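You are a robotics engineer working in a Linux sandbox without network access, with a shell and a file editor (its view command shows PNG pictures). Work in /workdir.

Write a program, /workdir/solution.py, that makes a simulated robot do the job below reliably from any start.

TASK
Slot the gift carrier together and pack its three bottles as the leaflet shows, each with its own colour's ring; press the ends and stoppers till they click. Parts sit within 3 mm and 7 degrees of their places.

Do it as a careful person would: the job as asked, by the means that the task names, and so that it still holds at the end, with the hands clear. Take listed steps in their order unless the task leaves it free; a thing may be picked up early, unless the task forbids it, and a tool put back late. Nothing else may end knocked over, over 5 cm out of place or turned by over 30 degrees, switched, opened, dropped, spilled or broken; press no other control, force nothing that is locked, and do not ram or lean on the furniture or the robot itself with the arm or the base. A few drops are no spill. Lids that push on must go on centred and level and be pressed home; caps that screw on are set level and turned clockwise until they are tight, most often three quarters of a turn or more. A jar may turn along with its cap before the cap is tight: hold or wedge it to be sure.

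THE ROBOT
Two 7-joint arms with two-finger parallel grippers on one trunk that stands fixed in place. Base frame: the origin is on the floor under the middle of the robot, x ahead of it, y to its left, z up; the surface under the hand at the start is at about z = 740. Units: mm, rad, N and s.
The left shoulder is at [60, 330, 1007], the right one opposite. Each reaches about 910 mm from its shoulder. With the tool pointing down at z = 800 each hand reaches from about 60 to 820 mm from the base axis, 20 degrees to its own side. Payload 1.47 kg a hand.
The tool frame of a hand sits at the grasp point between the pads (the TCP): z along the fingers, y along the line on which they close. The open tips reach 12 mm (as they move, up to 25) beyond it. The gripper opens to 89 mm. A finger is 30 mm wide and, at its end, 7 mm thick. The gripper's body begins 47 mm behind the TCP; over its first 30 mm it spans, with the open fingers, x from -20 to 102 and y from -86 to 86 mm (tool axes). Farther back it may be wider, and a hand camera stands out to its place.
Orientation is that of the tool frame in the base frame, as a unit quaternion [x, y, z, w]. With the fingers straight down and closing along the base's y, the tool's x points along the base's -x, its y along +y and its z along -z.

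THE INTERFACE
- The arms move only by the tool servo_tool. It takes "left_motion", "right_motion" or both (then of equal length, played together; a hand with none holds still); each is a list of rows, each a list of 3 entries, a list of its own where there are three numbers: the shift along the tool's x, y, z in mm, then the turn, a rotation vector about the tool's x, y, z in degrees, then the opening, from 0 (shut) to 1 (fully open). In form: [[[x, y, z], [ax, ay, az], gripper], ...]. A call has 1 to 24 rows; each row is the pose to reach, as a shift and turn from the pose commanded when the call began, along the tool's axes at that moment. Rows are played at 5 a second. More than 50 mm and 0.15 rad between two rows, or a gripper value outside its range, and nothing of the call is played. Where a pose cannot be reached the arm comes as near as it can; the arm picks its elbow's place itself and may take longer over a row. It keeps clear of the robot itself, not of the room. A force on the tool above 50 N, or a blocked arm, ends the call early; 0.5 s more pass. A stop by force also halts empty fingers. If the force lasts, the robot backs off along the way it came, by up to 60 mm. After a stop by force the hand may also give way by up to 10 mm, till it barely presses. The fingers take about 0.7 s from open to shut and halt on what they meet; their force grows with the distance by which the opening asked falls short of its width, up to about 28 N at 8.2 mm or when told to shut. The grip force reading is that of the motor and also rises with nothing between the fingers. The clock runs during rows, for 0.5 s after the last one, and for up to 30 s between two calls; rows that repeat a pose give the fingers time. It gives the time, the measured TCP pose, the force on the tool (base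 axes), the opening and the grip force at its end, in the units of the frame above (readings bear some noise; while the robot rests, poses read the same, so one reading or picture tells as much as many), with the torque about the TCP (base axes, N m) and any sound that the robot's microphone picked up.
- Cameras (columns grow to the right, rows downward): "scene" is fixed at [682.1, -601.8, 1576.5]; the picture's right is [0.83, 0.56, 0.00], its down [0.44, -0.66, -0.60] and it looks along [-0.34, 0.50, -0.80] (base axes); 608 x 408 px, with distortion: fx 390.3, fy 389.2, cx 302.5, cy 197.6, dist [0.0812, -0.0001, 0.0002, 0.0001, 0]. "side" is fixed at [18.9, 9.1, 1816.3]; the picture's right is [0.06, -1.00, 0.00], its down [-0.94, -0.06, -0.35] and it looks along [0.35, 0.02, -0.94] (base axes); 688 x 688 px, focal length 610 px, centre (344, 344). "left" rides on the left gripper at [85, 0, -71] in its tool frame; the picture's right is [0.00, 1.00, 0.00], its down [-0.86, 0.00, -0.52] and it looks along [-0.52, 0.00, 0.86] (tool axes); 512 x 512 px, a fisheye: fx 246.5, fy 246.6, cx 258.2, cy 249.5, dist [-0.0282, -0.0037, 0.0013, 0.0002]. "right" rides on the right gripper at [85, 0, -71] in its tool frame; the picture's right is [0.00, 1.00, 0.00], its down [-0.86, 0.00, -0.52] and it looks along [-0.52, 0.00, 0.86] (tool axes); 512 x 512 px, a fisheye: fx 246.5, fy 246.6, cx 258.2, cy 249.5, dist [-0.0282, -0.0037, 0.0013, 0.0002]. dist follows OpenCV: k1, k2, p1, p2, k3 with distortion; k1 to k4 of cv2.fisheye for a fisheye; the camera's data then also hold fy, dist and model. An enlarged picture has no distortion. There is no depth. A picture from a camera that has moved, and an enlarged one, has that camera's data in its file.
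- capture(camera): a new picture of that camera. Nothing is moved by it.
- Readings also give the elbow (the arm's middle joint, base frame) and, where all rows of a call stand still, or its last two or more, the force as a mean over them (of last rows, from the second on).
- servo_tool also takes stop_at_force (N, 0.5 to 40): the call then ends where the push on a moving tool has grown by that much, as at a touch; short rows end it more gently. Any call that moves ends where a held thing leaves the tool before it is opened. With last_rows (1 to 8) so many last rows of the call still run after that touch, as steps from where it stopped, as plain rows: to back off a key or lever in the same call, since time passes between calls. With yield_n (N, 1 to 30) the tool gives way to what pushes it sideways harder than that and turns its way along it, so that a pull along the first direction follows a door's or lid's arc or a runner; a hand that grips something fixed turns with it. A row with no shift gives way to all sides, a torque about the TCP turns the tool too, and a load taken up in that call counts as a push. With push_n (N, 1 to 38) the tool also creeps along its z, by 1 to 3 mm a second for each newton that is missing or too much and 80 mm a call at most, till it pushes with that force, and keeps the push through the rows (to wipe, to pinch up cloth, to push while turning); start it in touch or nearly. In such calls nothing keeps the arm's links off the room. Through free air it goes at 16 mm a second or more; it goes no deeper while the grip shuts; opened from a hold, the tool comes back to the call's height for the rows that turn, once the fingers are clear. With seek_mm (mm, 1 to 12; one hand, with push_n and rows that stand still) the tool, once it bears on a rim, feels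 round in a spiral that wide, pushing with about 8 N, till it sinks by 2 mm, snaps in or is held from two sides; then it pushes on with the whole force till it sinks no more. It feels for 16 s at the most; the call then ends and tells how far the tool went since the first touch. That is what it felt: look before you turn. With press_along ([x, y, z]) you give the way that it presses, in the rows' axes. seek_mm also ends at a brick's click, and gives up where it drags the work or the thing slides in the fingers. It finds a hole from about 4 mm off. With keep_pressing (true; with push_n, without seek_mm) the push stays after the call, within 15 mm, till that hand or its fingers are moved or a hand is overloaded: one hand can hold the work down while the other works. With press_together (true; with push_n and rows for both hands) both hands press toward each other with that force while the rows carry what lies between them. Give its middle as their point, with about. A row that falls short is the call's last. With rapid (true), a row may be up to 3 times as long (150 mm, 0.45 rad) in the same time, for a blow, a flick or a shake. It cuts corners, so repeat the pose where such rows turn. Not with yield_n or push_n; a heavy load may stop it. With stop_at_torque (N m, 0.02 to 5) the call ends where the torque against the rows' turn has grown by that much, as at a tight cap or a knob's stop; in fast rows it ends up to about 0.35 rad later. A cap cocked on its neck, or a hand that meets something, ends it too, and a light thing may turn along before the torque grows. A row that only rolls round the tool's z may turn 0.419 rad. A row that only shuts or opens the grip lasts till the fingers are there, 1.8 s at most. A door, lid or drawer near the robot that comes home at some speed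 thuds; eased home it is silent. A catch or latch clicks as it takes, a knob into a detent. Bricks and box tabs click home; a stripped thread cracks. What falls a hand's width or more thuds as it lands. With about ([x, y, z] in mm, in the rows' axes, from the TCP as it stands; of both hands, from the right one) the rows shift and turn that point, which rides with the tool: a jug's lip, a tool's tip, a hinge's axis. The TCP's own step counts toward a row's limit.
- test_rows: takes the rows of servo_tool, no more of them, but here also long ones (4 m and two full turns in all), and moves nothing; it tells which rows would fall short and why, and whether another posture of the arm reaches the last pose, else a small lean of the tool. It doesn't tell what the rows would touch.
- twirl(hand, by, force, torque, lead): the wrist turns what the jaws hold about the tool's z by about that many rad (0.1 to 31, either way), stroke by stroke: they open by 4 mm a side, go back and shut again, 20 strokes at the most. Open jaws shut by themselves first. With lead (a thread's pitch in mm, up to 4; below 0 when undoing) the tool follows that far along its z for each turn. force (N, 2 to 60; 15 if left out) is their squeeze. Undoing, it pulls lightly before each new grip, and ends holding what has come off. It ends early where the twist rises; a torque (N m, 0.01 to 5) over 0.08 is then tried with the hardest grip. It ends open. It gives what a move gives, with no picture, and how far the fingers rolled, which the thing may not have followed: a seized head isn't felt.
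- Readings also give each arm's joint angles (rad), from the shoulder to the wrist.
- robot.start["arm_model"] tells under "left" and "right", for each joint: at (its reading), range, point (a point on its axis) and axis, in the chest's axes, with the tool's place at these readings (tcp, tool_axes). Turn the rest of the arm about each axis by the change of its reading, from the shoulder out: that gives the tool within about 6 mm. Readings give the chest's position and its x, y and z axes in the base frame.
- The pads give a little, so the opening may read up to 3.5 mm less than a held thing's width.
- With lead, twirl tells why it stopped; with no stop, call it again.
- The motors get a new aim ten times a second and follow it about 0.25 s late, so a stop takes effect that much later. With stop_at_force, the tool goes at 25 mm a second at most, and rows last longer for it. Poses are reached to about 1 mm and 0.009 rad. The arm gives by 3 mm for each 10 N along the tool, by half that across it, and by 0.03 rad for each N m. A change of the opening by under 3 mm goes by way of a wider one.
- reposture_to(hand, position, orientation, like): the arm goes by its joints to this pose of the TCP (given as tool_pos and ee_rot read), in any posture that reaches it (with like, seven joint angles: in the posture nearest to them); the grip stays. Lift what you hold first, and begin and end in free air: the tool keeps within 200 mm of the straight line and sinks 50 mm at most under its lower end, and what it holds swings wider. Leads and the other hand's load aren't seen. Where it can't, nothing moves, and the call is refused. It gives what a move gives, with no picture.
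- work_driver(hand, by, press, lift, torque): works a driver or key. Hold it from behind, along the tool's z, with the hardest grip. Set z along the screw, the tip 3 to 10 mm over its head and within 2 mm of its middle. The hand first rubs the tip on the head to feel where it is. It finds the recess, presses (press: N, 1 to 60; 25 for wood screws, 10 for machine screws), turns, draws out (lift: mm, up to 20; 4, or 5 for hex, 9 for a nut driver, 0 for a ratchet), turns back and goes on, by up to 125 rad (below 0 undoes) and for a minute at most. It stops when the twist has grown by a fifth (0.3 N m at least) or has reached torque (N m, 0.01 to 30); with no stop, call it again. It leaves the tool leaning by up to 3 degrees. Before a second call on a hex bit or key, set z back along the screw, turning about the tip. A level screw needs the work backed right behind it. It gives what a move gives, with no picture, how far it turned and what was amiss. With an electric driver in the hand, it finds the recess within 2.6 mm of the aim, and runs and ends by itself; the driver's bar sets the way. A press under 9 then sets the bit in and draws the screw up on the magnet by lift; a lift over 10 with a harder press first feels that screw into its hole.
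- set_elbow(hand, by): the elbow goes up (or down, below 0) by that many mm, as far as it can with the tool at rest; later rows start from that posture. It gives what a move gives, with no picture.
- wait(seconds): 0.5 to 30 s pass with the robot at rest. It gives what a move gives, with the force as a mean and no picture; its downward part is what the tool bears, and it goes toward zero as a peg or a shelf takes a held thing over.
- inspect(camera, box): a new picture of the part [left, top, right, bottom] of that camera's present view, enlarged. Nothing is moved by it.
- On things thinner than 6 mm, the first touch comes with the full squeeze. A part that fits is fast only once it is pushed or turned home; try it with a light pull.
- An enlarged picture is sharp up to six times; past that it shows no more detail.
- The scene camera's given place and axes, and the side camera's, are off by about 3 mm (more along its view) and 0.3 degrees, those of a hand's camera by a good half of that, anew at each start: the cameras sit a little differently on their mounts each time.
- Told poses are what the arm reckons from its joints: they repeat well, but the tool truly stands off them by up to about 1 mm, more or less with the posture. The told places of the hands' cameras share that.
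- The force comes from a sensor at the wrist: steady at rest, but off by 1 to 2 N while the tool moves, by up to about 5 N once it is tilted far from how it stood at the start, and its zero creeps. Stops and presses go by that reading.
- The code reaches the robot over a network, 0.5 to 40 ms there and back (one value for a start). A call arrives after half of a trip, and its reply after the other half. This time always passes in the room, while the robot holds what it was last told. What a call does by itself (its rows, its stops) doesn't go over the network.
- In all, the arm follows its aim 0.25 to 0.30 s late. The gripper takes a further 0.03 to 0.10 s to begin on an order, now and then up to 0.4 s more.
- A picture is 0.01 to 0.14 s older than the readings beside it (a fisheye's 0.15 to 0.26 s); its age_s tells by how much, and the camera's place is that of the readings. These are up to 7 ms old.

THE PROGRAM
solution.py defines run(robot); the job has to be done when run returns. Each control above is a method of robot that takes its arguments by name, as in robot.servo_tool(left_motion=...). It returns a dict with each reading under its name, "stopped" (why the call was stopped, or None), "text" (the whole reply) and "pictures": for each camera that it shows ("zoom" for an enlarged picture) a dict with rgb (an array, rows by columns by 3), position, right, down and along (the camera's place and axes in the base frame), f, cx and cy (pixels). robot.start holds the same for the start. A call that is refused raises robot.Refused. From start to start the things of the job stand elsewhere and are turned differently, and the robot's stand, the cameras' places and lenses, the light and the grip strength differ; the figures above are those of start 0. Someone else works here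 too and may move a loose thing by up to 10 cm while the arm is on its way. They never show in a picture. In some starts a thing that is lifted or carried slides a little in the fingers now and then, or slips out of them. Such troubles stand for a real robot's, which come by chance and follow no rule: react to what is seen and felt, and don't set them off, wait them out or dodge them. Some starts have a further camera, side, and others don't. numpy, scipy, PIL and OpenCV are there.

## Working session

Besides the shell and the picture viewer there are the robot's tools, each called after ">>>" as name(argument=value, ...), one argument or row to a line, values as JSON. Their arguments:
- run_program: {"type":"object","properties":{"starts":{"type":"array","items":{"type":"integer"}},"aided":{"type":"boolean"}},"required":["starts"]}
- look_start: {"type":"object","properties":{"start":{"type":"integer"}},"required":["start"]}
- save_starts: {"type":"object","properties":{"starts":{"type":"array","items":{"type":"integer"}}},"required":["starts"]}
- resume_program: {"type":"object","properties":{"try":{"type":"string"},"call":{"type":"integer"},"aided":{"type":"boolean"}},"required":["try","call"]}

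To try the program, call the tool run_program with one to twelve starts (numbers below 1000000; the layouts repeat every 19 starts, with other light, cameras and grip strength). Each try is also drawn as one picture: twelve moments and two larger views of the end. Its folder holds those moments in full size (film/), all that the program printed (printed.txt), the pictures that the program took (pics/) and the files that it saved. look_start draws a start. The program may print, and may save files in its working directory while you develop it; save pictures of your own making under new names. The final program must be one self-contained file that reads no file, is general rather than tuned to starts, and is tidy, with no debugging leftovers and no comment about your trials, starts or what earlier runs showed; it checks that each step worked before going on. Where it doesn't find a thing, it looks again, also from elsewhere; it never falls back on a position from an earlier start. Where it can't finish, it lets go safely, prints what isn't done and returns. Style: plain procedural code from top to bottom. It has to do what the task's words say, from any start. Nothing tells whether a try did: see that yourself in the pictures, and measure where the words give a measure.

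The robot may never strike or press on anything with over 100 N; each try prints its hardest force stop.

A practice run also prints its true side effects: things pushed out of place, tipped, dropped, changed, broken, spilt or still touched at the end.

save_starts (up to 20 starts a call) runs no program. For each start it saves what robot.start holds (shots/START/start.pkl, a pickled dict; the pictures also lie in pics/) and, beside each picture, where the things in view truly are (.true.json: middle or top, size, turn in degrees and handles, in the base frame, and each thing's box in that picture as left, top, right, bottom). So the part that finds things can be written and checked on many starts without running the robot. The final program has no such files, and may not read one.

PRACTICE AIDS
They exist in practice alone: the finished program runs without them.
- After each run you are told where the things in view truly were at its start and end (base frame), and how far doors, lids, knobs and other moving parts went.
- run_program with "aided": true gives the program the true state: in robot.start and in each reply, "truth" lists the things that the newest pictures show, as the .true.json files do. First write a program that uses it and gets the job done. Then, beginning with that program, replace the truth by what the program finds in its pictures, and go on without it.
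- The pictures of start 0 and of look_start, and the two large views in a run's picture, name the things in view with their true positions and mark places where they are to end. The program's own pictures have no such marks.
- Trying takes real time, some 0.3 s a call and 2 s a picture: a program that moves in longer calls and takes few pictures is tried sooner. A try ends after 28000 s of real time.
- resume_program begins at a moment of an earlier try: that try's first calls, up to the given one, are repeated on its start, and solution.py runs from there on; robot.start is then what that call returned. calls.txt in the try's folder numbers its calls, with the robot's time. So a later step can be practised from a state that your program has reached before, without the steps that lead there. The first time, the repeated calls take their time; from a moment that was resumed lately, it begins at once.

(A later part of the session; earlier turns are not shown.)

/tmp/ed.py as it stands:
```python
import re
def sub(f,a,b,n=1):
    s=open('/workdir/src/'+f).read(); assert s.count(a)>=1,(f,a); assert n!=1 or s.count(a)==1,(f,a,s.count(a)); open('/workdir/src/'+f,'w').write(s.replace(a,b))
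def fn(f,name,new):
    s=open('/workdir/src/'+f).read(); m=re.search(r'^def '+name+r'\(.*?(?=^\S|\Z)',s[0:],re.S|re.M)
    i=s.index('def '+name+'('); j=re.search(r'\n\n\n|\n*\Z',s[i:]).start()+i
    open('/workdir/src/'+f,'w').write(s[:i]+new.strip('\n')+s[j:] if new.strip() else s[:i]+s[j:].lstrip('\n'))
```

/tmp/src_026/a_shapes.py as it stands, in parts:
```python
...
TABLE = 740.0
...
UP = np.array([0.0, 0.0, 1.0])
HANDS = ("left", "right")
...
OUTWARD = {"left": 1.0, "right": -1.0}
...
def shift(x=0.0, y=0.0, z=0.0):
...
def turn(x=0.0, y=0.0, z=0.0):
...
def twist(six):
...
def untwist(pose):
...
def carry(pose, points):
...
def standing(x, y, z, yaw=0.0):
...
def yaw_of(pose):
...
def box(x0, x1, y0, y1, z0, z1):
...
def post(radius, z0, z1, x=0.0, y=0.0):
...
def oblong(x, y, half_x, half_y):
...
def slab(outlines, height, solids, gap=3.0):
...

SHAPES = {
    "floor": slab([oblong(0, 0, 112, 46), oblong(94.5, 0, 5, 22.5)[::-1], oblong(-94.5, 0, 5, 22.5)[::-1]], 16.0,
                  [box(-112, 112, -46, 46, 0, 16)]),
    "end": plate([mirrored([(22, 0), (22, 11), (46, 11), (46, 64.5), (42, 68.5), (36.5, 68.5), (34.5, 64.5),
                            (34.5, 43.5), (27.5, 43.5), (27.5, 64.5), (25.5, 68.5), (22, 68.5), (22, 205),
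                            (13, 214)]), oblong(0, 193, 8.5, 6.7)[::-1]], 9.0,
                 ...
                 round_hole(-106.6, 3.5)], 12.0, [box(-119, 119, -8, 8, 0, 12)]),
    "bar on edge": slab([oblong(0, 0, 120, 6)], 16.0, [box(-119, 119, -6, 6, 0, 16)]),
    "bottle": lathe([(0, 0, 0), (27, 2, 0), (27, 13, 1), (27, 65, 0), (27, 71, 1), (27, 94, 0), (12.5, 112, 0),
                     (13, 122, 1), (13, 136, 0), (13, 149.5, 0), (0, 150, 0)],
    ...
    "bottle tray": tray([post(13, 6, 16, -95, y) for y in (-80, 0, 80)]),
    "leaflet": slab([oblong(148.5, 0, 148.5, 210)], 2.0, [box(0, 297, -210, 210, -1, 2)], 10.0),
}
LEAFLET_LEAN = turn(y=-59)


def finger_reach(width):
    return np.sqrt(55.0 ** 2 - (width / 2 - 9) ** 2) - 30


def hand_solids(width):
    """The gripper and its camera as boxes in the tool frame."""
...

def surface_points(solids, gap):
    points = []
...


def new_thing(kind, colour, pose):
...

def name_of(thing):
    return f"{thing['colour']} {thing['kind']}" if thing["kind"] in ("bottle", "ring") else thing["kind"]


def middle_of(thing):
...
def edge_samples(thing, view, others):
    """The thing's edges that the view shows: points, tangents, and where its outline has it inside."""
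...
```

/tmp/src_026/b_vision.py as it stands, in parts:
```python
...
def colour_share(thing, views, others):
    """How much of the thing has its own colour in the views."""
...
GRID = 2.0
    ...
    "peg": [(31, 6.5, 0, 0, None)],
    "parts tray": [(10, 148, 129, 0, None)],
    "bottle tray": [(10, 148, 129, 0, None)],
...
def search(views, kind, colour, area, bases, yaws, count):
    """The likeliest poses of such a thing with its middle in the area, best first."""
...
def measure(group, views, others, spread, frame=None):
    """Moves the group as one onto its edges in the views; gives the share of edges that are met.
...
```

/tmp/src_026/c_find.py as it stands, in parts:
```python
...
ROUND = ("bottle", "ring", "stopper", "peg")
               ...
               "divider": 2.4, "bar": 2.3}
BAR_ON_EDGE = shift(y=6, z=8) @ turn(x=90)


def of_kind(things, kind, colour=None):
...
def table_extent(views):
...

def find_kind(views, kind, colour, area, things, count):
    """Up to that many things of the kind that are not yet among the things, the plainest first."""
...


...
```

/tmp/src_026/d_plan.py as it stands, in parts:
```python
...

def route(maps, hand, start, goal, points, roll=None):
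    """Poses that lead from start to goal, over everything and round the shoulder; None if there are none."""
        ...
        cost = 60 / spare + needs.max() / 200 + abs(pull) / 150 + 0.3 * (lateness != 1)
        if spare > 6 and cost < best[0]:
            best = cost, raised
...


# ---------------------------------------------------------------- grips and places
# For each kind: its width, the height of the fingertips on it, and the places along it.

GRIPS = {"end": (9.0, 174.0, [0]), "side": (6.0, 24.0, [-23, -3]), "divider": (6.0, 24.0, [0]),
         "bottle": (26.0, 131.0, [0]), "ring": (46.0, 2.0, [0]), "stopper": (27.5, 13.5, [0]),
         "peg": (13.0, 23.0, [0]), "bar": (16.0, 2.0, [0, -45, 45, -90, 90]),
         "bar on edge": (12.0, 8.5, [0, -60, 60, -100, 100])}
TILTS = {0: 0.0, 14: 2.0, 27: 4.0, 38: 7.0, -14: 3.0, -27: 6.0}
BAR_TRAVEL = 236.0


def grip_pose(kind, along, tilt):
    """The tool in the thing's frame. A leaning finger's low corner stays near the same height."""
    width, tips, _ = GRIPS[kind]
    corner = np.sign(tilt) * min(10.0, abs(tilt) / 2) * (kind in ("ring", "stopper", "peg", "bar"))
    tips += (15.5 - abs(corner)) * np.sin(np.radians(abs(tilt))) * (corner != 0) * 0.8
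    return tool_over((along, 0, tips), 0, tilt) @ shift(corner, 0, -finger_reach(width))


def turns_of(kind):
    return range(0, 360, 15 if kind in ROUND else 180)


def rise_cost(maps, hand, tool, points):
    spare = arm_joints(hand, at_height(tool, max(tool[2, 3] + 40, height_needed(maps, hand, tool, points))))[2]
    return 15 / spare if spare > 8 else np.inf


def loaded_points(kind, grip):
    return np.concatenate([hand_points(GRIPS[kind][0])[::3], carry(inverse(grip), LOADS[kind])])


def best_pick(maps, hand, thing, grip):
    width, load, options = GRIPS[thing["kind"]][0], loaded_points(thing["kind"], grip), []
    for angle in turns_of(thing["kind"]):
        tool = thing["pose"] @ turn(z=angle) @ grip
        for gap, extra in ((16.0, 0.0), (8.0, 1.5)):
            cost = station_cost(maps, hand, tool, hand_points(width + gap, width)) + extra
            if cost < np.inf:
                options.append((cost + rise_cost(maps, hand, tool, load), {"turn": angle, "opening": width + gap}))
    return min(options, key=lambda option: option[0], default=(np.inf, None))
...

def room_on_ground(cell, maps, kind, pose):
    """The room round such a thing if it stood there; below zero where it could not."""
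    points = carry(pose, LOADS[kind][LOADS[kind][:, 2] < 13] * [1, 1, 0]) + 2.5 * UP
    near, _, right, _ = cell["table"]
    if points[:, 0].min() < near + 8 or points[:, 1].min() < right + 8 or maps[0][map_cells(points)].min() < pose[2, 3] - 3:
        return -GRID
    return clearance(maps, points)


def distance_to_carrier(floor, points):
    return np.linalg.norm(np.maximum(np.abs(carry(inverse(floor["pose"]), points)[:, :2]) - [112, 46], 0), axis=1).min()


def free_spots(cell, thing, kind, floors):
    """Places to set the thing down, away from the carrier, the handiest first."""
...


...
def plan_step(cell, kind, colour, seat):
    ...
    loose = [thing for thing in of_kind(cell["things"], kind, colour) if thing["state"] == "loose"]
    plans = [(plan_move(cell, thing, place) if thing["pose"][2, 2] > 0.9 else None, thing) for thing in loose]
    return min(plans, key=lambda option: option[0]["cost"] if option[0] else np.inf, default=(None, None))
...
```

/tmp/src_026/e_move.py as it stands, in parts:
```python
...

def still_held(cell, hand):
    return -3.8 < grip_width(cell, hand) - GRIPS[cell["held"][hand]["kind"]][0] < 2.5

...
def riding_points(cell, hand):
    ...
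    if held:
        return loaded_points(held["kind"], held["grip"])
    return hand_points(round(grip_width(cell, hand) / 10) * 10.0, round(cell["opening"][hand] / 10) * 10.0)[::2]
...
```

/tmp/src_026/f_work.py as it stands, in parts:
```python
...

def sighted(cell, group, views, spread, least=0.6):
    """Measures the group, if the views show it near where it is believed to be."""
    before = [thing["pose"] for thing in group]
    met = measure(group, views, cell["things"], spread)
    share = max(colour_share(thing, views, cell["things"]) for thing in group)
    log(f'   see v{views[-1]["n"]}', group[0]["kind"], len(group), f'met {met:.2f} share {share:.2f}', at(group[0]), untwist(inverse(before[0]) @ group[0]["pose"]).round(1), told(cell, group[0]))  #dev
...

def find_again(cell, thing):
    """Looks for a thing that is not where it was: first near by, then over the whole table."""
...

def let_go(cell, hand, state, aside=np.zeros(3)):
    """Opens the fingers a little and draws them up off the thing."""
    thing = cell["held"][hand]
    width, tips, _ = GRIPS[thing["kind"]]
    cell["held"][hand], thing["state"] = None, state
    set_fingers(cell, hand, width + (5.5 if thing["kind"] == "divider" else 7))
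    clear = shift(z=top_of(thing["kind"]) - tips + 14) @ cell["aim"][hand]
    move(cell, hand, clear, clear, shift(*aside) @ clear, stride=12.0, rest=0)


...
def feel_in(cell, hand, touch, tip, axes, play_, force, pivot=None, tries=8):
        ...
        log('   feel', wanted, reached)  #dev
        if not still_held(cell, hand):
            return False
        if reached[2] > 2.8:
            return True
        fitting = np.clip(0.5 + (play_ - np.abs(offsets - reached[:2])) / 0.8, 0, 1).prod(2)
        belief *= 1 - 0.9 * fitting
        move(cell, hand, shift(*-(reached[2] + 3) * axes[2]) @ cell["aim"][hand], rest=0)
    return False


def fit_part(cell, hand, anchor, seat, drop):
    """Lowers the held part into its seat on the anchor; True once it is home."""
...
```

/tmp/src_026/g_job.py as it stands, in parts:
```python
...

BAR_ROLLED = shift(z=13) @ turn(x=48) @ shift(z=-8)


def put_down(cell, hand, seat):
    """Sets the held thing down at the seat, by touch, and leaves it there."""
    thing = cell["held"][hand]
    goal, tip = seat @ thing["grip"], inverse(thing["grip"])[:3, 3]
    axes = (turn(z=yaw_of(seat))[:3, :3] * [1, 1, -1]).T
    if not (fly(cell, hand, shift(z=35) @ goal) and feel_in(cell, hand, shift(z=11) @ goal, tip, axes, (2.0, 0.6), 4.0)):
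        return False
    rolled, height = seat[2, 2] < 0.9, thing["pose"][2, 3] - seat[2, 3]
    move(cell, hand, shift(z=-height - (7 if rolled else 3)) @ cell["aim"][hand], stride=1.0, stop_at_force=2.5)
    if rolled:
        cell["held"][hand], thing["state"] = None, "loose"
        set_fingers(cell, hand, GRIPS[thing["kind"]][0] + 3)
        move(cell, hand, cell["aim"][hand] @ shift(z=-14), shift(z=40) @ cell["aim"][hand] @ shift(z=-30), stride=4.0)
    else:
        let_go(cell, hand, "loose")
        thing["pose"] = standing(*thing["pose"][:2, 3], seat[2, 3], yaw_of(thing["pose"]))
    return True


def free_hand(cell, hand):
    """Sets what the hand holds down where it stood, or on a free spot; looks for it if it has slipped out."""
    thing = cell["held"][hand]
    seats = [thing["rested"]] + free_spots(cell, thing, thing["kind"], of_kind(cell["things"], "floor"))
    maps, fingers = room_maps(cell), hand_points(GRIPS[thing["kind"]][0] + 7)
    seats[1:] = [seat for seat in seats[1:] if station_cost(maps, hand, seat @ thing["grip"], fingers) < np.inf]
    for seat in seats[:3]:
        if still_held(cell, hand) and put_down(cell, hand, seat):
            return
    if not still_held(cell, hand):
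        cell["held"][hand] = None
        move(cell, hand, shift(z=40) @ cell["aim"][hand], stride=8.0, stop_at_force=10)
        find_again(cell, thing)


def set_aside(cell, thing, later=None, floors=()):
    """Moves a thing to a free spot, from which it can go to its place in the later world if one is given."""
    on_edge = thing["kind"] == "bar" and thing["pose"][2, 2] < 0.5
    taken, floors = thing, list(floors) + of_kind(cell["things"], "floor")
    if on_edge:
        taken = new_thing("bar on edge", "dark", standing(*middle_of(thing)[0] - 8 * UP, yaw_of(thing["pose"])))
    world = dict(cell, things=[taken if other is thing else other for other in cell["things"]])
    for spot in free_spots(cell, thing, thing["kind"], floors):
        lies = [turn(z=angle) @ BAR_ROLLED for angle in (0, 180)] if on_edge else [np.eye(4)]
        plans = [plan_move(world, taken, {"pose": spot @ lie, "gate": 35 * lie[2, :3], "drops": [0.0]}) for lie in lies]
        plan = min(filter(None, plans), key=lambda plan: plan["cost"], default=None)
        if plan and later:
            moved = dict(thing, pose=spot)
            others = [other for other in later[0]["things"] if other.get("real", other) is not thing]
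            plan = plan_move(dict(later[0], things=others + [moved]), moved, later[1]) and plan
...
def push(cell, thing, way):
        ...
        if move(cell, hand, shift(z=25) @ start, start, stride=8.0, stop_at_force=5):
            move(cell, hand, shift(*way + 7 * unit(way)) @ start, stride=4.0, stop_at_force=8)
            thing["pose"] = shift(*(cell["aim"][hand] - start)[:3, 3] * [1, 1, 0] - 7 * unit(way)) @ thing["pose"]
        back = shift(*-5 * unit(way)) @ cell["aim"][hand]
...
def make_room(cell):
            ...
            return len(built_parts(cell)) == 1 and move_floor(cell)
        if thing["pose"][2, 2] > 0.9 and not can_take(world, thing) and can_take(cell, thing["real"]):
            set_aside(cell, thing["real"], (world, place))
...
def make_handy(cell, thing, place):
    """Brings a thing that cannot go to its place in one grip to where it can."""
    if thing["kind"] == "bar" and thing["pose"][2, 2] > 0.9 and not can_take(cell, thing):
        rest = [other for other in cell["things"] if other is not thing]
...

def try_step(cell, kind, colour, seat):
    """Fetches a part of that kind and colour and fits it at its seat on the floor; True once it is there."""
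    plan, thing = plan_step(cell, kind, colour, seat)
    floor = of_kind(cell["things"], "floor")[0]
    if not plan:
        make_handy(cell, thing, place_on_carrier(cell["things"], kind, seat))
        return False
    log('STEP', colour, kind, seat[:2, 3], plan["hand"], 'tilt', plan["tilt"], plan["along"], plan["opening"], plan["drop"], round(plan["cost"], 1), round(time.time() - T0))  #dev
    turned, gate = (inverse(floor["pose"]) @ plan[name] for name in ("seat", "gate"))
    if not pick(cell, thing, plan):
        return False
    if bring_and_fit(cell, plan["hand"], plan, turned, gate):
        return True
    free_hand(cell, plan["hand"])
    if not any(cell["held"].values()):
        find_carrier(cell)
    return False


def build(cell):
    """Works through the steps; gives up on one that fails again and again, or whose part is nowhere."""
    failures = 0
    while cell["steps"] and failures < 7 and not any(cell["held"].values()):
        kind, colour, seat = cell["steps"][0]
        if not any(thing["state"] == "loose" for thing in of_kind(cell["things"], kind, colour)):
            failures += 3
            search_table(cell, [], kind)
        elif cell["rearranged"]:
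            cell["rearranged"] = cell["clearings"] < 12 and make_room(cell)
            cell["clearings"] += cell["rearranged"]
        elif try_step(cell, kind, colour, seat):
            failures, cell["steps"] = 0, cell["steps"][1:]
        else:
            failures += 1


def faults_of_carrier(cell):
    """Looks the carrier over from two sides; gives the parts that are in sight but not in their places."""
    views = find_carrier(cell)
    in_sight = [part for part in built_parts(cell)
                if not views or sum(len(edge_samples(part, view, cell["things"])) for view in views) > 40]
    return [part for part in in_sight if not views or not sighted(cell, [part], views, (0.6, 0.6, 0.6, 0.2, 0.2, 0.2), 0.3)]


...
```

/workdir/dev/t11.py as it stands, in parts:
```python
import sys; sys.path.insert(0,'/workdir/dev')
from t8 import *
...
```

```bash
cd /workdir && cat > /tmp/e1.py <<'E'
import sys; sys.path.insert(0,'/workdir/dev')
from ed import *
# ---- shapes
s=open('/workdir/src/a_shapes.py').read()
i=s.index('def finger_reach'); j=s.index('def surface_points')
hand=s[i:j]; s=s[:i]+s[j:]
s=s.replace('SHAPES = {',hand+'SHAPES = {')
s=s.replace('''    "bar on edge": slab([oblong(0, 0, 120, 6)], 16.0, [box(-119, 119, -6, 6, 0, 16)]),\n''','')
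s=s.replace('''[box(0, 297, -210, 210, -1, 2)], 10.0),
}
LEAFLET_LEAN = turn(y=-59)
''','''[box(0, 297, -210, 210, -1, 2)], 10.0),
    "hand": {"solids": np.vstack([hand_solids(54.0), box(-15.5, 15.5, -27, 27, -47, 25), post(48, -330, -145)])},
}
LEAFLET_LEAN = turn(y=-59)
# How each kind lies when it has fallen over: always with its y axis up.
LIES = {kind: shift(z=rest) @ turn(x=90) @ shift(z=-middle)
        for kind, rest, middle in (("end", 4.5, 107), ("side", 3, 25), ("divider", 3, 26), ("bar", 8, 6),
                                   ("bottle", 27, 53), ("stopper", 14, 19), ("peg", 6.5, 26))}
''')
s=s.replace('''def name_of(thing):''','''def fallen(thing):
    return thing["pose"][2, 2] < 0.8


def name_of(thing):''')
open('/workdir/src/a_shapes.py','w').write(s)

sub('b_vision.py','''    "parts tray": [(10, 148''','''    "fallen end": [(9, 22, 107, 0, None)],
    "fallen side": [(6, 112, 25, 0, None)],
    "fallen divider": [(6, 44, 26, 0, None)],
    "fallen bar": [(16, 120, 6, 0, None)],
    "fallen bottle": [(27, 27, 41, 0, None)],
    "fallen stopper": [(14, 14, 8, 0, None)],
    "fallen peg": [(6.5, 6.5, 8, 0, None)],
    "parts tray": [(10, 148''')

sub('c_find.py','BAR_ON_EDGE = shift(y=6, z=8) @ turn(x=90)\n','')
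fn('c_find.py','find_kind','''
def standing_guesses(views, kind, colour, area, things, count):
    yaws = [0] if kind in ROUND else np.arange(0, 180, {"floor": 3, "end": 6, "divider": 5}.get(kind, 2))
    bases = {"bar": [TABLE + 2, TABLE + 14], "floor": [TABLE]}.get(kind, [TABLE + 3])
    for score, pose in search(views, kind, colour, area, bases, yaws, count + (2 if kind in ROUND else 6)):
        thing = new_thing(kind, colour, pose)
        if kind == "bar":
            spread = (3, 3, 5, 1, 1.5, 1.5)
        else:
            stand_on_ground(thing, things)
            spread = (3, 3, 1.5, 0.1, 0.1, 0.1 if kind in ROUND else 2)
        yield score + 2 * measure([thing], views, things, spread), thing


def fallen_guesses(views, kind, colour, area, things, count):
    yaws = np.arange(0, 180, 10 if kind in ROUND else 3)
    spread = (3, 3, 5, 1, 1.5, 1.5) if kind == "bar" else (3, 3, 4, 4, 0.1, 8) if kind in ROUND else (3, 3, 5, 4, 4, 2)
    for score, pose in search(views, "fallen " + kind, colour, area, [TABLE + 2, TABLE + 14], yaws, count + 5):
        for frame in (pose, pose @ turn(z=180)):
            thing = new_thing(kind, colour, frame @ LIES[kind])
            yield score + 2 * measure([thing], views, things, spread, frame), thing


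def find_kind(views, kind, colour, area, things, count):
    """Up to that many things of the kind that are not yet among the things, the plainest first."""
    solid, trials, found = [other for other in things if "tray" not in other["kind"]], [], []
    for guesses in (standing_guesses, fallen_guesses)[:1 + (kind in LIES)]:
        if kind == "bar" or sum(score > LEAST_SCORE[kind] + 0.7 for score, _ in found) < count:
            trials += [(score + colour_share(thing, views, things), thing)
                       for score, thing in guesses(views, kind, colour, area, things, count)]
            found = []
            for score, thing in sorted(trials, key=lambda trial: -trial[0]):
                lift_onto_ground(thing, things)
                others = solid + [other for _, other in found]
                if score > LEAST_SCORE[kind] and not any(overlaps(thing, other) for other in others):
                    found.append((score, thing))
    log('  find', colour, kind, [f'{s:.2f}{"F" * int(fallen(t))}' for s, t in sorted(trials, key=lambda t: -t[0])[:count + 3]], [at(t) for _, t in found[:count]])  #dev
    return [thing for _, thing in found[:count]]
''')

s=open('/workdir/src/d_plan.py').read()
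i=s.index('# ---------------------------------------------------------------- grips and places'); j=s.index('def room_on_ground')
s=s[:i]+'''# ---------------------------------------------------------------- grips and places
# A hold says how a thing sits in the fingers. A plan is a hold with a hand and its ways to pick and to put.

# For each kind: its width, the height of the fingertips on it, and the places along it.
GRIPS = {"end": (9.0, 174.0, [0]), "side": (6.0, 24.0, [-23, -3]), "divider": (6.0, 24.0, [0]),
         "bottle": (26.0, 131.0, [0]), "ring": (46.0, 2.0, [0]), "stopper": (27.5, 13.5, [0]),
         "peg": (13.0, 23.0, [0]), "bar": (16.0, 2.0, [0, -45, 45, -90, 90])}
# For each kind as it lies fallen: its width, the hand's heading, the fingertips' heights and their places.
FALLEN_GRIPS = {"end": (44.0, 90, [1.5, 3.5], [(0, -13), (0, 10), (0, -30)]),
                "side": (50.0, 0, [1.3, 2.8], [(60, 0), (-60, 0)]),
                "divider": (52.0, 0, [1.3, 2.8], [(36, 0), (-36, 0)]),
                "bar": (12.0, 0, [6.0, 9.0], [(0, 0), (50, 0), (-50, 0), (100, 0), (-100, 0)]),
                "bottle": (54.0, 90, [13.0], [(0, 0), (0, 20)]),
                "stopper": (17.6, 90, [6.0], [(0, 25.5)]), "peg": (6.0, 90, [2.0], [(0, 27)])}
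TILTS = {0: 0.0, 14: 2.0, 27: 4.0, 38: 7.0, -14: 3.0, -27: 6.0}
BAR_TRAVEL = 236.0


def grip_pose(kind, along, tilt):
    """The tool in the thing's frame. A leaning finger's low corner stays near the same height."""
    width, tips, _ = GRIPS[kind]
    corner = np.sign(tilt) * min(10.0, abs(tilt) / 2) * (kind in ("ring", "stopper", "peg", "bar"))
    tips += (15.5 - abs(corner)) * np.sin(np.radians(abs(tilt))) * (corner != 0) * 0.8
    return tool_over((along, 0, tips), 0, tilt) @ shift(corner, 0, -finger_reach(width))


def holds_for(kind, lying=False, alongs=None):
    if lying:
        (width, heading, heights, spots), turns = FALLEN_GRIPS[kind], [0]
        grips = [(inverse(LIES[kind]) @ tool_over((*spot, height), heading + flip) @ shift(z=-finger_reach(width)),
                  2 * (height - heights[0]) + np.hypot(*spot) / 50)
                 for height, spot, flip in product(heights, spots, (0, 180))]
    else:
        width, turns = GRIPS[kind][0], range(0, 360, 15 if kind in ROUND else 180)
        grips = [(grip_pose(kind, along, tilt), TILTS[tilt] + abs(along) / 100)
                 for tilt, along in product(TILTS, alongs or GRIPS[kind][2])]
    return [{"kind": kind, "width": width, "grip": grip, "turns": turns, "cost": cost} for grip, cost in grips]


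def loaded_points(hold):
    return np.concatenate([hand_points(hold["width"])[::3], carry(inverse(hold["grip"]), LOADS[hold["kind"]])])


def rise_cost(maps, hand, tool, points):
    spare = arm_joints(hand, at_height(tool, max(tool[2, 3] + 40, height_needed(maps, hand, tool, points))))[2]
    return 15 / spare if spare > 8 else np.inf


def cheapest(options):
    return min(options, key=lambda option: option[0], default=(np.inf, None))


def best_pick(maps, hand, thing, hold):
    width, options = hold["width"], []
    load = hand_points(width) if thing["state"] == "shown" else loaded_points(hold)
    for angle in hold["turns"]:
        tool = thing["pose"] @ turn(z=angle) @ hold["grip"]
        for gap, extra in ((16.0, 0.0), (8.0, 1.5)):
            cost = station_cost(maps, hand, tool, hand_points(width + gap, width)) + extra
            if cost < np.inf:
                options.append((cost + rise_cost(maps, hand, tool, load), {"turn": angle, "opening": width + gap}))
    return cheapest(options)


def best_place(maps, hand, hold, place):
    """A place holds the thing's pose there, the gate's offset from that, and heights to let go at."""
    grip, fingers, load, options = hold["grip"], hand_points(hold["width"] + 7), loaded_points(hold), []
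    for angle in hold["turns"]:
        seat = place["pose"] @ turn(z=angle)
        gate = shift(*(place["pose"][:3, :3] @ place["gate"])) @ seat
        if place.get("threaded"):
            stages = [seat @ shift(np.sign(grip[0, 3]) * back) for back in np.linspace(0, BAR_TRAVEL, 7)]
            gate = stages[-1] @ shift(np.sign(grip[0, 3]) * 15)
            cost = max(station_cost(maps, hand, stage @ grip, fingers[fingers[:, 2] < -15]) for stage in stages)
            options.append((cost + rise_cost(maps, hand, gate @ grip, load), {"seat": seat, "gate": gate, "drop": 0}))
        for drop in place["drops"]:
            cost = station_cost(maps, hand, shift(z=drop) @ seat @ grip, fingers) + (drop - place["drops"][0]) / 10
            if cost < np.inf:
                cost += rise_cost(maps, hand, gate @ grip, load) + place.get("shun", np.zeros(3)) @ (seat @ grip)[:3, 0]
                options.append((cost, {"seat": seat, "gate": gate, "drop": drop}))
    return cheapest(options)


def plan_move(cell, thing, place, helper=None):
    """The least awkward way to take the thing to the place, or None. A helper is a hand that holds it up."""
    if fallen(thing) and not fallen(place):
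        return plan_handover(cell, thing, place)
    maps, options = room_maps(cell, [thing]), []
    pick_maps = room_maps(dict(cell, things=cell["things"] + [helper]), [thing]) if helper else maps
    place_maps = room_maps(cell, [thing] + place["beside"]) if place.get("beside") else maps
    hands = [hand for hand in HANDS if not helper or hand != helper["hand"]]
    for hold, hand in product(holds_for(thing["kind"], fallen(thing), place.get("alongs")), hands):
        if any(option["cost"] < hold["cost"] + 3.5 for option in options):
            continue
        cost, take = best_pick(pick_maps, hand, thing, hold)
        if cost < np.inf:
            more, put = best_place(place_maps, hand, hold, place)
            if more < np.inf:
                options.append(dict(hold, **take, **put, cost=hold["cost"] + cost + more, hand=hand))
    for plan in sorted(options, key=lambda option: option["cost"])[:8]:
        start = shift(z=30) @ thing["pose"] @ turn(z=plan["turn"]) @ plan["grip"]
        if route(maps, plan["hand"], start, plan["gate"] @ plan["grip"], loaded_points(plan), least=11):
            return plan
    return None


def showing_poses(maps, hand, hold):
    """Where a hand may be ready with a fallen thing, fingers down, and then show it upright to the other hand."""
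    facing, load, options = turn(z=90 - 90 * OUTWARD[hand]), loaded_points(hold), []
    for x, y in product((390, 470), (0, 70, -70)):
        ready, shown = facing @ turn(x=90) @ hold["grip"], facing @ hold["grip"]
        ready[:3, 3], shown[:3, 3] = (x, y + 250 * OUTWARD[hand], CRUISE), (x, y, CRUISE)
        swing = [ready @ twist(part * untwist(inverse(ready) @ shown)) for part in np.linspace(0, 1, 7)]
        height = max(CRUISE + 30, max(height_needed(maps, hand, pose, load) for pose in swing) + 10)
        ready, shown = at_height(ready, height), at_height(shown, height)
        options.append((station_cost(maps, hand, ready, load) + height / 60 + abs(y) / 100, ready, shown))
    return [poses for cost, *poses in sorted(options, key=lambda option: option[0])[:3] if cost < np.inf]


def plan_handover(cell, thing, place):
    """A plan for the hand that takes over a fallen thing, with the plan for its helper in it; or None."""
    maps, options = room_maps(cell, [thing]), []
    for hand, hold in product(HANDS, holds_for(thing["kind"], True)):
        cost, take = best_pick(maps, hand, thing, hold)
        if cost < np.inf:
            options.append(dict(hold, **take, cost=hold["cost"] + cost, hand=hand))
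    for first in sorted(options, key=lambda option: option["cost"]):
        for ready, shown in showing_poses(maps, first["hand"], first):
            upright = dict(thing, pose=shown @ inverse(first["grip"]), state="shown")
            world = dict(cell, things=[upright if other is thing else other for other in cell["things"]])
            plan = plan_move(world, upright, place, dict(new_thing("hand", None, shown), hand=first["hand"]))
            if plan:
                return dict(plan, cost=plan["cost"] + first["cost"], helper=dict(first, ready=ready, shown=shown))
    return None


def can_take(cell, thing):
    maps = room_maps(cell, [thing])
    return any(best_pick(maps, hand, thing, hold)[0] < np.inf
               for hold, hand in product(holds_for(thing["kind"], fallen(thing)), HANDS))


def can_place(cell, kind, place):
    maps = room_maps(cell, place.get("beside", []))
    hands = HANDS[:1] if kind in ("end", "divider") else HANDS
    return any(best_place(maps, hand, hold, place)[0] < np.inf
               for hold, hand in product(holds_for(kind, False, place.get("alongs")), hands))


'''+s[j:]
open('/workdir/src/d_plan.py','w').write(s)
sub('d_plan.py','def route(maps, hand, start, goal, points, roll=None):','def route(maps, hand, start, goal, points, roll=None, least=5):')
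sub('d_plan.py','if spare > 6 and cost < best[0]:','if spare > least and cost < best[0]:')
fn('d_plan.py','room_on_ground','''
def room_on_ground(cell, maps, kind, pose):
    """The room round such a thing if it lay there; below zero where it could not."""
    points = carry(pose, LOADS[kind])
    ground = points[:, 2].min()
    points = points[points[:, 2] < ground + 30] * [1, 1, 0] + (ground + 2.5) * UP
    near, _, right, _ = cell["table"]
    if points[:, 0].min() < near + 8 or points[:, 1].min() < right + 8 or maps[0][map_cells(points)].min() < ground - 3:
        return -GRID
    return clearance(maps, points)
''')
fn('d_plan.py','free_spots','''
def free_spots(cell, thing, floors):
    """Poses in which to set the thing down as it is, away from the carrier, the handiest first."""
    kind, maps, spots = thing["kind"], room_maps(cell, [thing]), []
    near, _, right, left = cell["table"]
    lie, apart = LIES[kind] if fallen(thing) else np.eye(4), 130 if kind == "bottle" else 75
    corners = [max(near + 40, 280), right + 40, 0], [720, left - 130, 360]
    for x, y, yaw in np.random.default_rng(0).uniform(*corners, (5000, 3)):
        pose = standing(x, y, ground_under(cell["things"], (x, y, 0)), yaw) @ lie
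        room = room_on_ground(cell, maps, kind, pose)
        if room >= 16 and all(distance_to_carrier(floor, carry(pose, LOADS[kind])) > apart for floor in floors):
            spots.append((np.hypot(x - 480, 0.6 * y) + 12 * (24 - room), pose))
    chosen = []
    for _, pose in sorted(spots, key=lambda spot: spot[0]):
        if len(chosen) < 30 and all(np.linalg.norm((pose - other)[:2, 3]) > 35 for other in chosen):
            chosen.append(pose)
    return chosen
''')
sub('d_plan.py','''plans = [(plan_move(cell, thing, place) if thing["pose"][2, 2] > 0.9 else None, thing) for thing in loose]''','''plans = [(plan_move(cell, thing, place), thing) for thing in loose]''')

sub('e_move.py','GRIPS[cell["held"][hand]["kind"]][0]','cell["held"][hand]["width"]')
sub('e_move.py','loaded_points(held["kind"], held["grip"])','loaded_points(held)')
E
python3 /tmp/e1.py; grep -n "GRIPS\[" src/*.py
```

```text
src/d_plan.py:165:    width, tips, _ = GRIPS[kind]
src/d_plan.py:173:        (width, heading, heights, spots), turns = FALLEN_GRIPS[kind], [0]
src/d_plan.py:178:        width, turns = GRIPS[kind][0], range(0, 360, 15 if kind in ROUND else 180)
src/d_plan.py:180:                 for tilt, along in product(TILTS, alongs or GRIPS[kind][2])]
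src/f_work.py:101:    width, tips, _ = GRIPS[thing["kind"]]
src/f_work.py:111:    width, tips, _ = GRIPS[kind]
src/g_job.py:17:        set_fingers(cell, hand, GRIPS[thing["kind"]][0] + 3)
src/g_job.py:29:    maps, fingers = room_maps(cell), hand_points(GRIPS[thing["kind"]][0] + 7)
```

```bash
cd /workdir && cat > /tmp/e2.py <<'E'
import sys; sys.path.insert(0,'/workdir/dev')
from ed import *
sub('f_work.py','''def sighted(cell, group, views, spread, least=0.6):''','''def sighted(cell, group, views, spread, least=0.6, frame=None):''')
sub('f_work.py','''met = measure(group, views, cell["things"], spread)
    share''','''met = measure(group, views, cell["things"], spread, frame)
    share''')
fn('f_work.py','find_again','''
def sight_thing(cell, thing, views, spread, least=0.6):
    """Measures a single thing; one that lies fallen or is held up may be askew as well."""
    kind = thing["kind"]
    if fallen(thing):
        turning = np.array([0.6, 0.02, 2.0] if kind in ROUND else [0.6, 0.6, 0.5]) * spread
        frame = thing["pose"] @ inverse(LIES[kind])
        return sighted(cell, [thing], views, (spread, spread, 1.5, *turning), least, frame)
    askew = 1.0 if thing["state"] == "shown" else 0.1
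    turning = askew, askew + 0.2 * (kind == "bar"), 0.05 if kind in ROUND else spread / 2
    return sighted(cell, [thing], views, (spread, spread, 1.0, *turning), least)


def in_sight(cell, thing, views):
    shown = sum(len(edge_samples(thing, view, cell["things"])) for view in views)
    return shown > max(40, 0.25 * len(SHAPES[thing["kind"]]["edges"]))


def find_again(cell, thing):
    """Looks for a thing that is not where it was, and for any near it that have gone too; True if all are found."""
    x, y, _ = middle_of(thing)[0]
    forget(cell, thing)
    cell["unseen"] = 900.0
    views = look_down_at(cell, x + 30, y + 70) + look_down_at(cell, x + 30, y - 70)
    for other in [other for other in cell["things"] if other["kind"] in GRIPS and other["state"] == "loose"]:
        if np.linalg.norm(middle_of(other)[0][:2] - [x, y]) < 170 and in_sight(cell, other, views):
            if not sight_thing(cell, dict(other), views, 2.5, 0.4):
                forget(cell, other)
    found = search_table(cell, views)
    cell.update(unseen=TABLE, rearranged=True)
    return found
''')
fn('f_work.py','top_of','''
def height_over_tips(thing, tool, width):
    tips = carry(tool, [(x, 0, finger_reach(width)) for x in (-8, 8)])
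    return outline_of(thing)[:, 2].max() - tips[:, 2].min()
''')
fn('f_work.py','let_go','''
def let_go(cell, hand, state, aside=np.zeros(3)):
    """Opens the fingers a little and draws them up off the thing."""
    thing = cell["held"][hand]
    cell["held"][hand], thing["state"] = None, state
    set_fingers(cell, hand, thing["width"] + (5.5 if thing["kind"] == "divider" else 7))
    clear = shift(z=height_over_tips(thing, cell["aim"][hand], thing["width"]) + 14) @ cell["aim"][hand]
    move(cell, hand, clear, clear, shift(*aside) @ clear, stride=12.0, rest=0)
''')
fn('f_work.py','pick','''
def grasp(cell, thing, plan):
    """Looks at the thing twice on the way down and shuts the fingers on it; True if it is between them."""
    hand, width, hold = plan["hand"], plan["width"], turn(z=plan["turn"]) @ plan["grip"]
    above = shift(z=height_over_tips(thing, thing["pose"] @ hold, width) + 16)
    cell["opening"][hand] = plan["opening"]
    if not travel(cell, hand, above @ thing["pose"] @ hold, descend=False):
        return False
    views, there = [], True
    for radius, spread in ((100, 2.5), (35 if thing["kind"] in ROUND else 60, 1.2)):
        if there and (not views or move(cell, hand, above @ thing["pose"] @ hold, rest=2)):
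            spot = carry(thing["pose"] @ hold, (0, 0, finger_reach(width)))
            ends = [spot + above[:3, 3], [*spot[:2], outline_of(thing)[:, 2].min()]]
            views.append(look(cell, hand, np.r_[around(spot, radius), ends]))
            there = sight_thing(cell, thing, views, spread)
    if there and len(views) == 2:
        settle(thing, cell["things"], 0.5)
        goal = thing["pose"] @ hold
        if move(cell, hand, above @ goal, goal, stride=8.0, stop_at_force=7):
            set_fingers(cell, hand, 0.0)
            if holds_width(cell, hand, width):
                slack = untwist(inverse(goal) @ tool_pose(cell, hand)) * [1, 0, 1, 0, 1, 0]
                cell["held"][hand] = thing
                thing.update(state="held", width=width, grip=plan["grip"] @ twist(slack),
                             rested=thing["pose"] @ turn(z=plan["turn"]))
                return True
        set_fingers(cell, hand, plan["opening"])
        move(cell, hand, above @ goal)
    if thing["state"] == "loose":
        find_again(cell, thing)
    return False


def hand_over(cell, thing, plan):
    """The helper takes the fallen thing from above and shows it upright; True once the other hand has it."""
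    first, helper, taken = plan["helper"], plan["helper"]["hand"], False
    if not (pick(cell, thing, first) and fly(cell, helper, first["ready"])):
        return False
    if move(cell, helper, first["shown"], rest=3) and still_held(cell, helper):
        in_the_way, rested = new_thing("hand", None, tool_pose(cell, helper)), thing["rested"]
        cell["things"].append(in_the_way)
        thing["state"], cell["parked"][helper] = "shown", True
        taken = grasp(cell, thing, plan)
        if taken:
            cell["held"][helper] = None
            set_fingers(cell, helper, first["width"] + 9)
            move(cell, helper, cell["aim"][helper] @ shift(z=-70), stride=12.0)
        else:
            park(cell, plan["hand"])
        forget(cell, in_the_way)
        thing.update(state="held", rested=rested)
        cell["parked"][helper] = False
    move(cell, helper, first["ready"])
    if taken:
        park(cell, helper)
    return taken and still_held(cell, plan["hand"])


def pick(cell, thing, plan):
    """Takes the thing up as planned; True if the plan's hand holds it."""
    if "helper" in plan:
        return hand_over(cell, thing, plan)
    if not grasp(cell, thing, plan):
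        return False
    move(cell, plan["hand"], shift(z=28) @ cell["aim"][plan["hand"]], stride=5.0, stop_at_force=20)
    devheld(cell, plan["hand"])  #dev
    return still_held(cell, plan["hand"])
''')
sub('f_work.py','''        if not still_held(cell, hand):
            return False
        if reached[2] > 2.8:
            return True
''','''        if reached[2] > 2.8 or not still_held(cell, hand):
            return still_held(cell, hand)
''')
sub('f_work.py','''@ cell["aim"][hand], rest=0)
    return False
''','''@ cell["aim"][hand], rest=0)
        if reached[2] < -2.2:
            break
    return False
''')
fn('e_move.py','still_held','''
def holds_width(cell, hand, width):
    return -3.8 < grip_width(cell, hand) - width < 2.5


def still_held(cell, hand):
    return holds_width(cell, hand, cell["held"][hand]["width"])
''')
fn('c_find.py','lift_onto_ground','''
def settle(thing, things, slack=0.0):
    """Lifts a thing out of the ground; lays a fallen one flat on it if it nearly is."""
    ground = ground_under(things, middle_of(thing)[0])
    if fallen(thing):
        frame = thing["pose"] @ inverse(LIES[thing["kind"]])
        flat = standing(*frame[:2, 3], ground, yaw_of(frame)) @ LIES[thing["kind"]]
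        if np.abs(carry(flat - thing["pose"], SHAPES[thing["kind"]]["edges"][:, :3])[:, 2]).max() < 2.5:
            thing["pose"] = flat
    lowest = carry(thing["pose"], SHAPES[thing["kind"]]["edges"][:, :3])[:, 2].min()
    thing["pose"] = shift(z=max(0.0, ground - slack - lowest)) @ thing["pose"]
''')
sub('c_find.py','lift_onto_ground(thing, things)','settle(thing, things)')

sub('g_job.py','''BAR_ROLLED = shift(z=13) @ turn(x=48) @ shift(z=-8)


''','')
fn('g_job.py','put_down','''
def put_down(cell, hand, seat):
    """Sets the held thing down at the seat, by touch, and looks whether it stays there; True if it is let go."""
    thing = cell["held"][hand]
    if not fly(cell, hand, shift(z=35) @ seat @ thing["grip"]):
        return False
    sight_held(cell, hand, look(cell, hand, outline_of(thing)))
    tip, axes = inverse(thing["grip"])[:3, 3], (turn(z=yaw_of(seat))[:3, :3] * [1, 1, -1]).T
    if not feel_in(cell, hand, shift(z=11) @ seat @ thing["grip"], tip, axes, (2.0, 0.6), 4.0):
        return False
    height = thing["pose"][2, 3] - seat[2, 3]
    move(cell, hand, shift(z=-height - 3) @ cell["aim"][hand], stride=1.0, stop_at_force=2.5)
    let_go(cell, hand, "loose")
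    thing["pose"] = shift(*(thing["pose"] - seat)[:2, 3]) @ seat
    if not sight_thing(cell, dict(thing), [look(cell, hand, outline_of(thing))], 2.0):
        find_again(cell, thing)
    return True
''')
fn('g_job.py','free_hand','''
def free_hand(cell, hand):
    """Sets what the hand holds down where it was, or on a free spot; looks for it if it has slipped out."""
    thing = cell["held"][hand]
    if still_held(cell, hand):
        maps, fingers = room_maps(cell), hand_points(thing["width"] + 7)
        seats = [thing["rested"]] + free_spots(cell, thing, of_kind(cell["things"], "floor"))
        for seat in [seat for seat in seats if station_cost(maps, hand, seat @ thing["grip"], fingers) < np.inf][:4]:
            if still_held(cell, hand) and put_down(cell, hand, seat):
                return
    if not still_held(cell, hand):
        cell["held"][hand] = None
        move(cell, hand, shift(z=40) @ cell["aim"][hand], stride=8.0, stop_at_force=10)
        find_again(cell, thing)
''')
fn('g_job.py','set_aside','''
def set_aside(cell, thing, later=None, floors=()):
    """Moves a thing to a free spot, from which it can go to its place in the later world if one is given."""
    for spot in free_spots(cell, thing, list(floors) + of_kind(cell["things"], "floor")):
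        plan = plan_move(cell, thing, {"pose": spot, "gate": 35 * spot[2, :3], "drops": [0.0]})
        if plan and later:
            moved = dict(thing, pose=spot)
            others = [other for other in later[0]["things"] if other.get("real", other) is not thing]
            plan = plan_move(dict(later[0], things=others + [moved]), moved, later[1]) and plan
        if plan:
            log('ASIDE', thing["kind"], at(thing), spot[:3, 3], brief(plan))  #dev
            return pick(cell, thing, plan) and put_down(cell, plan["hand"], plan["seat"])
    return False
''')
sub('g_job.py','stride=4.0, stop_at_force=8)\n            thing["pose"]','stride=4.0, stop_at_force=16)\n            thing["pose"]')
sub('g_job.py','''if thing["pose"][2, 2] > 0.9 and not can_take(world''','''if not can_take(world''')
sub('g_job.py','''thing["pose"][2, 2] > 0.9 and not can_take(cell, thing):''','''not fallen(thing) and not can_take(cell, thing):''')
fn('g_job.py','try_step','''
def try_step(cell, kind, colour, seat):
    """Fetches a part of that kind and colour and fits it at its seat on the floor; True once it is there."""
    plan, thing = plan_step(cell, kind, colour, seat)
    floor = of_kind(cell["things"], "floor")[0]
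    if not plan:
        make_handy(cell, thing, place_on_carrier(cell["things"], kind, seat))
        return False
    log('STEP', colour, kind, seat[:2, 3], brief(plan), round(time.time() - T0))  #dev
    turned, gate = (inverse(floor["pose"]) @ plan[name] for name in ("seat", "gate"))
    if not pick(cell, thing, plan):
        return False
    if bring_and_fit(cell, plan["hand"], plan, turned, gate):
        return True
    free_hand(cell, plan["hand"])
    if not any(cell["held"].values()):
        find_carrier(cell)
    return False
''')
fn('g_job.py','build','''
def build(cell):
    """Works through the steps; gives up on one that fails again and again, or whose part is nowhere."""
    failures = 0
    while cell["steps"] and failures < 8 and not any(cell["held"].values()):
        kind, colour, seat = cell["steps"][0]
        if not any(thing["state"] == "loose" for thing in of_kind(cell["things"], kind, colour)):
            failures += 4
            search_table(cell, [], kind)
        elif cell["rearranged"]:
            cell["rearranged"] = cell["clearings"] < 12 and make_room(cell)
            cell["clearings"] += cell["rearranged"]
        elif try_step(cell, kind, colour, seat):
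            failures, cell["steps"] = 0, cell["steps"][1:]
        else:
            failures += 1
        for hand in HANDS:
            if cell["held"][hand]:
                free_hand(cell, hand)
''')
fn('g_job.py','faults_of_carrier','''
def faults_of_carrier(cell):
    """Looks the carrier over from two sides; gives the parts that are in sight but not in their places."""
    views = find_carrier(cell)
    return [part for part in built_parts(cell)[1:] if not views or in_sight(cell, part, views)
            and not sighted(cell, [part], views, (0.6, 0.6, 0.6, 0.2, 0.2, 0.2), 0.3)]
''')
E
python3 /tmp/e2.py; cat >> dev/hooks.py <<'E'
def brief(p):
    g = p['grip']; s = f"{p['hand']} tilt {np.degrees(np.arctan2(g[0,2], -g[2,2])):.0f} at {carry(g, (0,0,finger_reach(p['width']))).round(0)} turn {p['turn']} open {p['opening']} drop {p.get('drop')} cost {p['cost']:.1f}"
    return s + (f" HELPER {brief(p['helper'])} shown {p['helper']['shown'][:3,3].round(0)}" if 'helper' in p else '')
E
grep -n "rows_in_sight\|other is thing\|is not thing" src/b_vision.py src/a_shapes.py
```

```text
src/b_vision.py:46:        points = rows_in_sight(carry(thing["pose"], SHAPES[thing["kind"]]["patches"]), thing, view, others)
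src/a_shapes.py:295:def rows_in_sight(rows, thing, view, others):
src/a_shapes.py:299:    for other in [other for other in others if other is not thing] + [thing] * (thing["kind"] != "ring"):
src/a_shapes.py:303:            grow = -0.8 if other is thing else 0.6
src/a_shapes.py:324:    return rows_in_sight(rows, thing, view, others)
```

```bash
cd /workdir && cat > /tmp/e3.py <<'E'
import sys; sys.path.insert(0,'/workdir/dev')
from ed import *
sub('f_work.py','sight_thing(cell, dict(other), views','sight_thing(cell, other, views')
sub('g_job.py','sight_thing(cell, dict(thing), [look','sight_thing(cell, thing, [look')
E
python3 /tmp/e3.py; ./mk.sh; cat > dev/t12.py <<'E'
import sys; sys.path.insert(0,'/workdir/dev')
from dv import *
import dv
def at(t): return f"({t['pose'][0,3]:.0f},{t['pose'][1,3]:.0f},{t['pose'][2,3]:.0f},{yaw_of(t['pose']):.0f})"
dv.at=at
def lg(*a): print('  ',*a,flush=True)
for st in map(int,sys.argv[1:]):
    V=survey(st); F=survey(st,False); T=tthings(truth(st%19)); t0=time.time()
    tb=table_extent(F); W=[]; dv.log=lambda *a: lg(*a) if 'bar' in a or 'F' in str(a[3]) else None; find_things(V,tb,W)
    print(st,f'{time.time()-t0:.0f}s',missing_from(W),[round(t['pose'][2,2]) for t in of_kind(W,'bar')],[round(t['pose'][2,2]) for t in of_kind(T,'bar')],flush=True)
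    if os.environ.get('PL'):
      dv.log=lg
      for k in ('end','side','divider'):
        t=of_kind(W,k)[0]; W2=[u for u in W if u is not t]; t0=time.time(); print(at(t)); find_things(V[:4],tb,W2); print(round(time.time()-t0))
E
(PL=1 python3 dev/t12.py 19 20 27 > /tmp/o1 2>&1 &  PL=1 python3 dev/t12.py 21 22 32 > /tmp/o2 2>&1; wait); cat /tmp/o1 /tmp/o2 | tr -d "'"
```

```text
1959 solution.py
     find dark stopper [3.26, 3.16, 2.88, 2.40F, 2.34F, 2.34F] [(324,-93,739,0), (550,-397,740,0), (480,-22,738,0)]
     find dark bar [3.28, 2.43F, 2.41, 2.39F] [(285,370,769,-91)]
19 22s [] [0] [1]
(480,460,745,-2)
     find light end [3.08, 2.08, 1.92, 1.87] []
4
(325,365,745,88)
     find light side [3.39, 3.10, 1.59, 1.49] [(324,365,746,88)]
2
(476,365,744,-2)
     find dark divider [3.46, 2.68, 2.65, 2.43] [(476,365,746,-2)]
1
     find red bottle [1.98, 1.47, 1.32F, 1.21] [(673,-1,740,-0)]
     find blue bottle [2.23, 1.42, 1.23F, 1.22F] [(615,-116,748,0)]
     find dark stopper [2.58, 2.56, 2.41, 2.26F, 2.24F, 2.12F] [(425,-45,742,-0), (417,68,738,0), (464,12,740,-0)]
     find green peg [3.16, 2.53, 2.01F, 1.98F, 1.96F] [(384,394,739,-0), (752,344,739,0)]
     find dark bar [3.10, 2.59F, 2.47F, 2.43F] [(453,194,751,162)]
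20 26s [] [1] [1]
(629,498,745,0)
     find light end [1.55, 1.50, 1.43, 1.42F] []
3
(476,398,744,90)
     find light side [3.24, 1.51, 1.47, 1.40] [(476,398,746,90)]
1
(629,402,744,0)
     find dark divider [3.28, 2.80, 2.62, 2.49] [(629,402,746,0)]
1
     find dark stopper [3.03, 2.93, 2.42F, 2.38F, 2.36F, 2.35F] [(366,67,738,-0), (343,7,738,0), (347,264,752,-93)]
     find dark bar [3.21F, 2.80F, 2.61, 1.92] [(341,367,754,-93)]
27 23s [] [0] [0]
(581,408,745,-3)
     find light end [3.39, 2.92, 1.76, 1.73] [(581,408,746,-3)]
2
(423,316,746,87)
     find light side [4.09, 3.63, 1.70, 1.69] [(423,316,746,87)]
2
(576,312,744,-3)
     find dark divider [3.06, 2.79F, 2.77F, 2.73F] []
2
     find red bottle [2.43, 1.63, 1.38F, 1.25] [(752,-315,740,-0)]
     find blue bottle [2.19, 1.82, 1.10F, 1.01F] [(637,51,739,-0)]
     find dark stopper [3.31, 3.15, 3.00, 2.41F, 2.27F, 2.25F] [(612,-465,742,-0), (355,-376,743,-0), (370,-159,743,0)]
     find dark bar [3.15, 2.72F, 2.53F, 2.45F] [(431,20,741,77)]
21 30s [] [1] [1]
(625,396,746,-0)
     find light end [2.97, 2.95, 1.65, 1.64] [(625,396,746,-0)]
2
(472,296,745,90)
     find light side [3.34, 1.56, 1.55, 1.55] [(472,296,746,90)]
2
(625,300,746,-0)
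     find dark divider [3.29, 2.62, 2.57, 2.49] [(625,300,746,-0)]
1
     find red bottle [2.50, 1.32F, 1.30, 1.24] [(810,-213,739,0)]
     find yellow bottle [2.15, 1.87, 1.30, 1.11F] [(708,6,738,0)]
     find blue bottle [2.27, 1.85, 1.63, 1.32F] [(698,84,738,0)]
     find dark stopper [3.38, 3.11, 2.67, 2.36F, 2.33F, 2.30F] [(612,-300,745,-0), (422,-224,739,0), (476,71,738,0)]
     find green peg [2.93, 2.64, 2.25F, 2.04F, 1.94F] [(871,335,739,0), (486,167,739,0)]
     find dark bar [2.63, 2.50, 2.33F, 2.18F] [(484,373,756,88)]
22 26s [] [1] [1]
(683,466,745,-2)
     find light end [2.84, 1.56, 1.52, 1.48] [(683,466,746,178)]
2
(528,370,744,89)
     find light side [2.87, 1.57F, 1.47, 1.44] [(528,370,746,89)]
4
(680,371,744,-2)
     find dark divider [3.54, 2.24, 2.06, 2.05] [(680,371,746,-2)]
1
     find red bottle [2.35, 1.52, 1.40, 1.24F] [(437,-97,742,-0)]
     find blue bottle [2.47, 1.57, 1.22F, 1.20F] [(532,-203,747,-0)]
     find green peg [3.16, 2.67, 1.93F, 1.63F, 1.44F] [(624,366,742,-0), (422,340,749,0)]
     find dark bar [3.34, 2.78F, 2.63F, 2.26] [(447,438,744,1)]
32 29s [] [1] [1]
(524,395,746,0)
     find light end [2.95, 2.87, 1.78, 1.74] [(524,395,749,0)]
2
(372,294,747,91)
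     find light side [3.03, 2.94, 1.47, 1.46] [(372,294,749,90)]
1
(525,300,748,0)
     find dark divider [2.85, 2.76F, 2.64, 2.56] [(525,299,750,1)]
2
```

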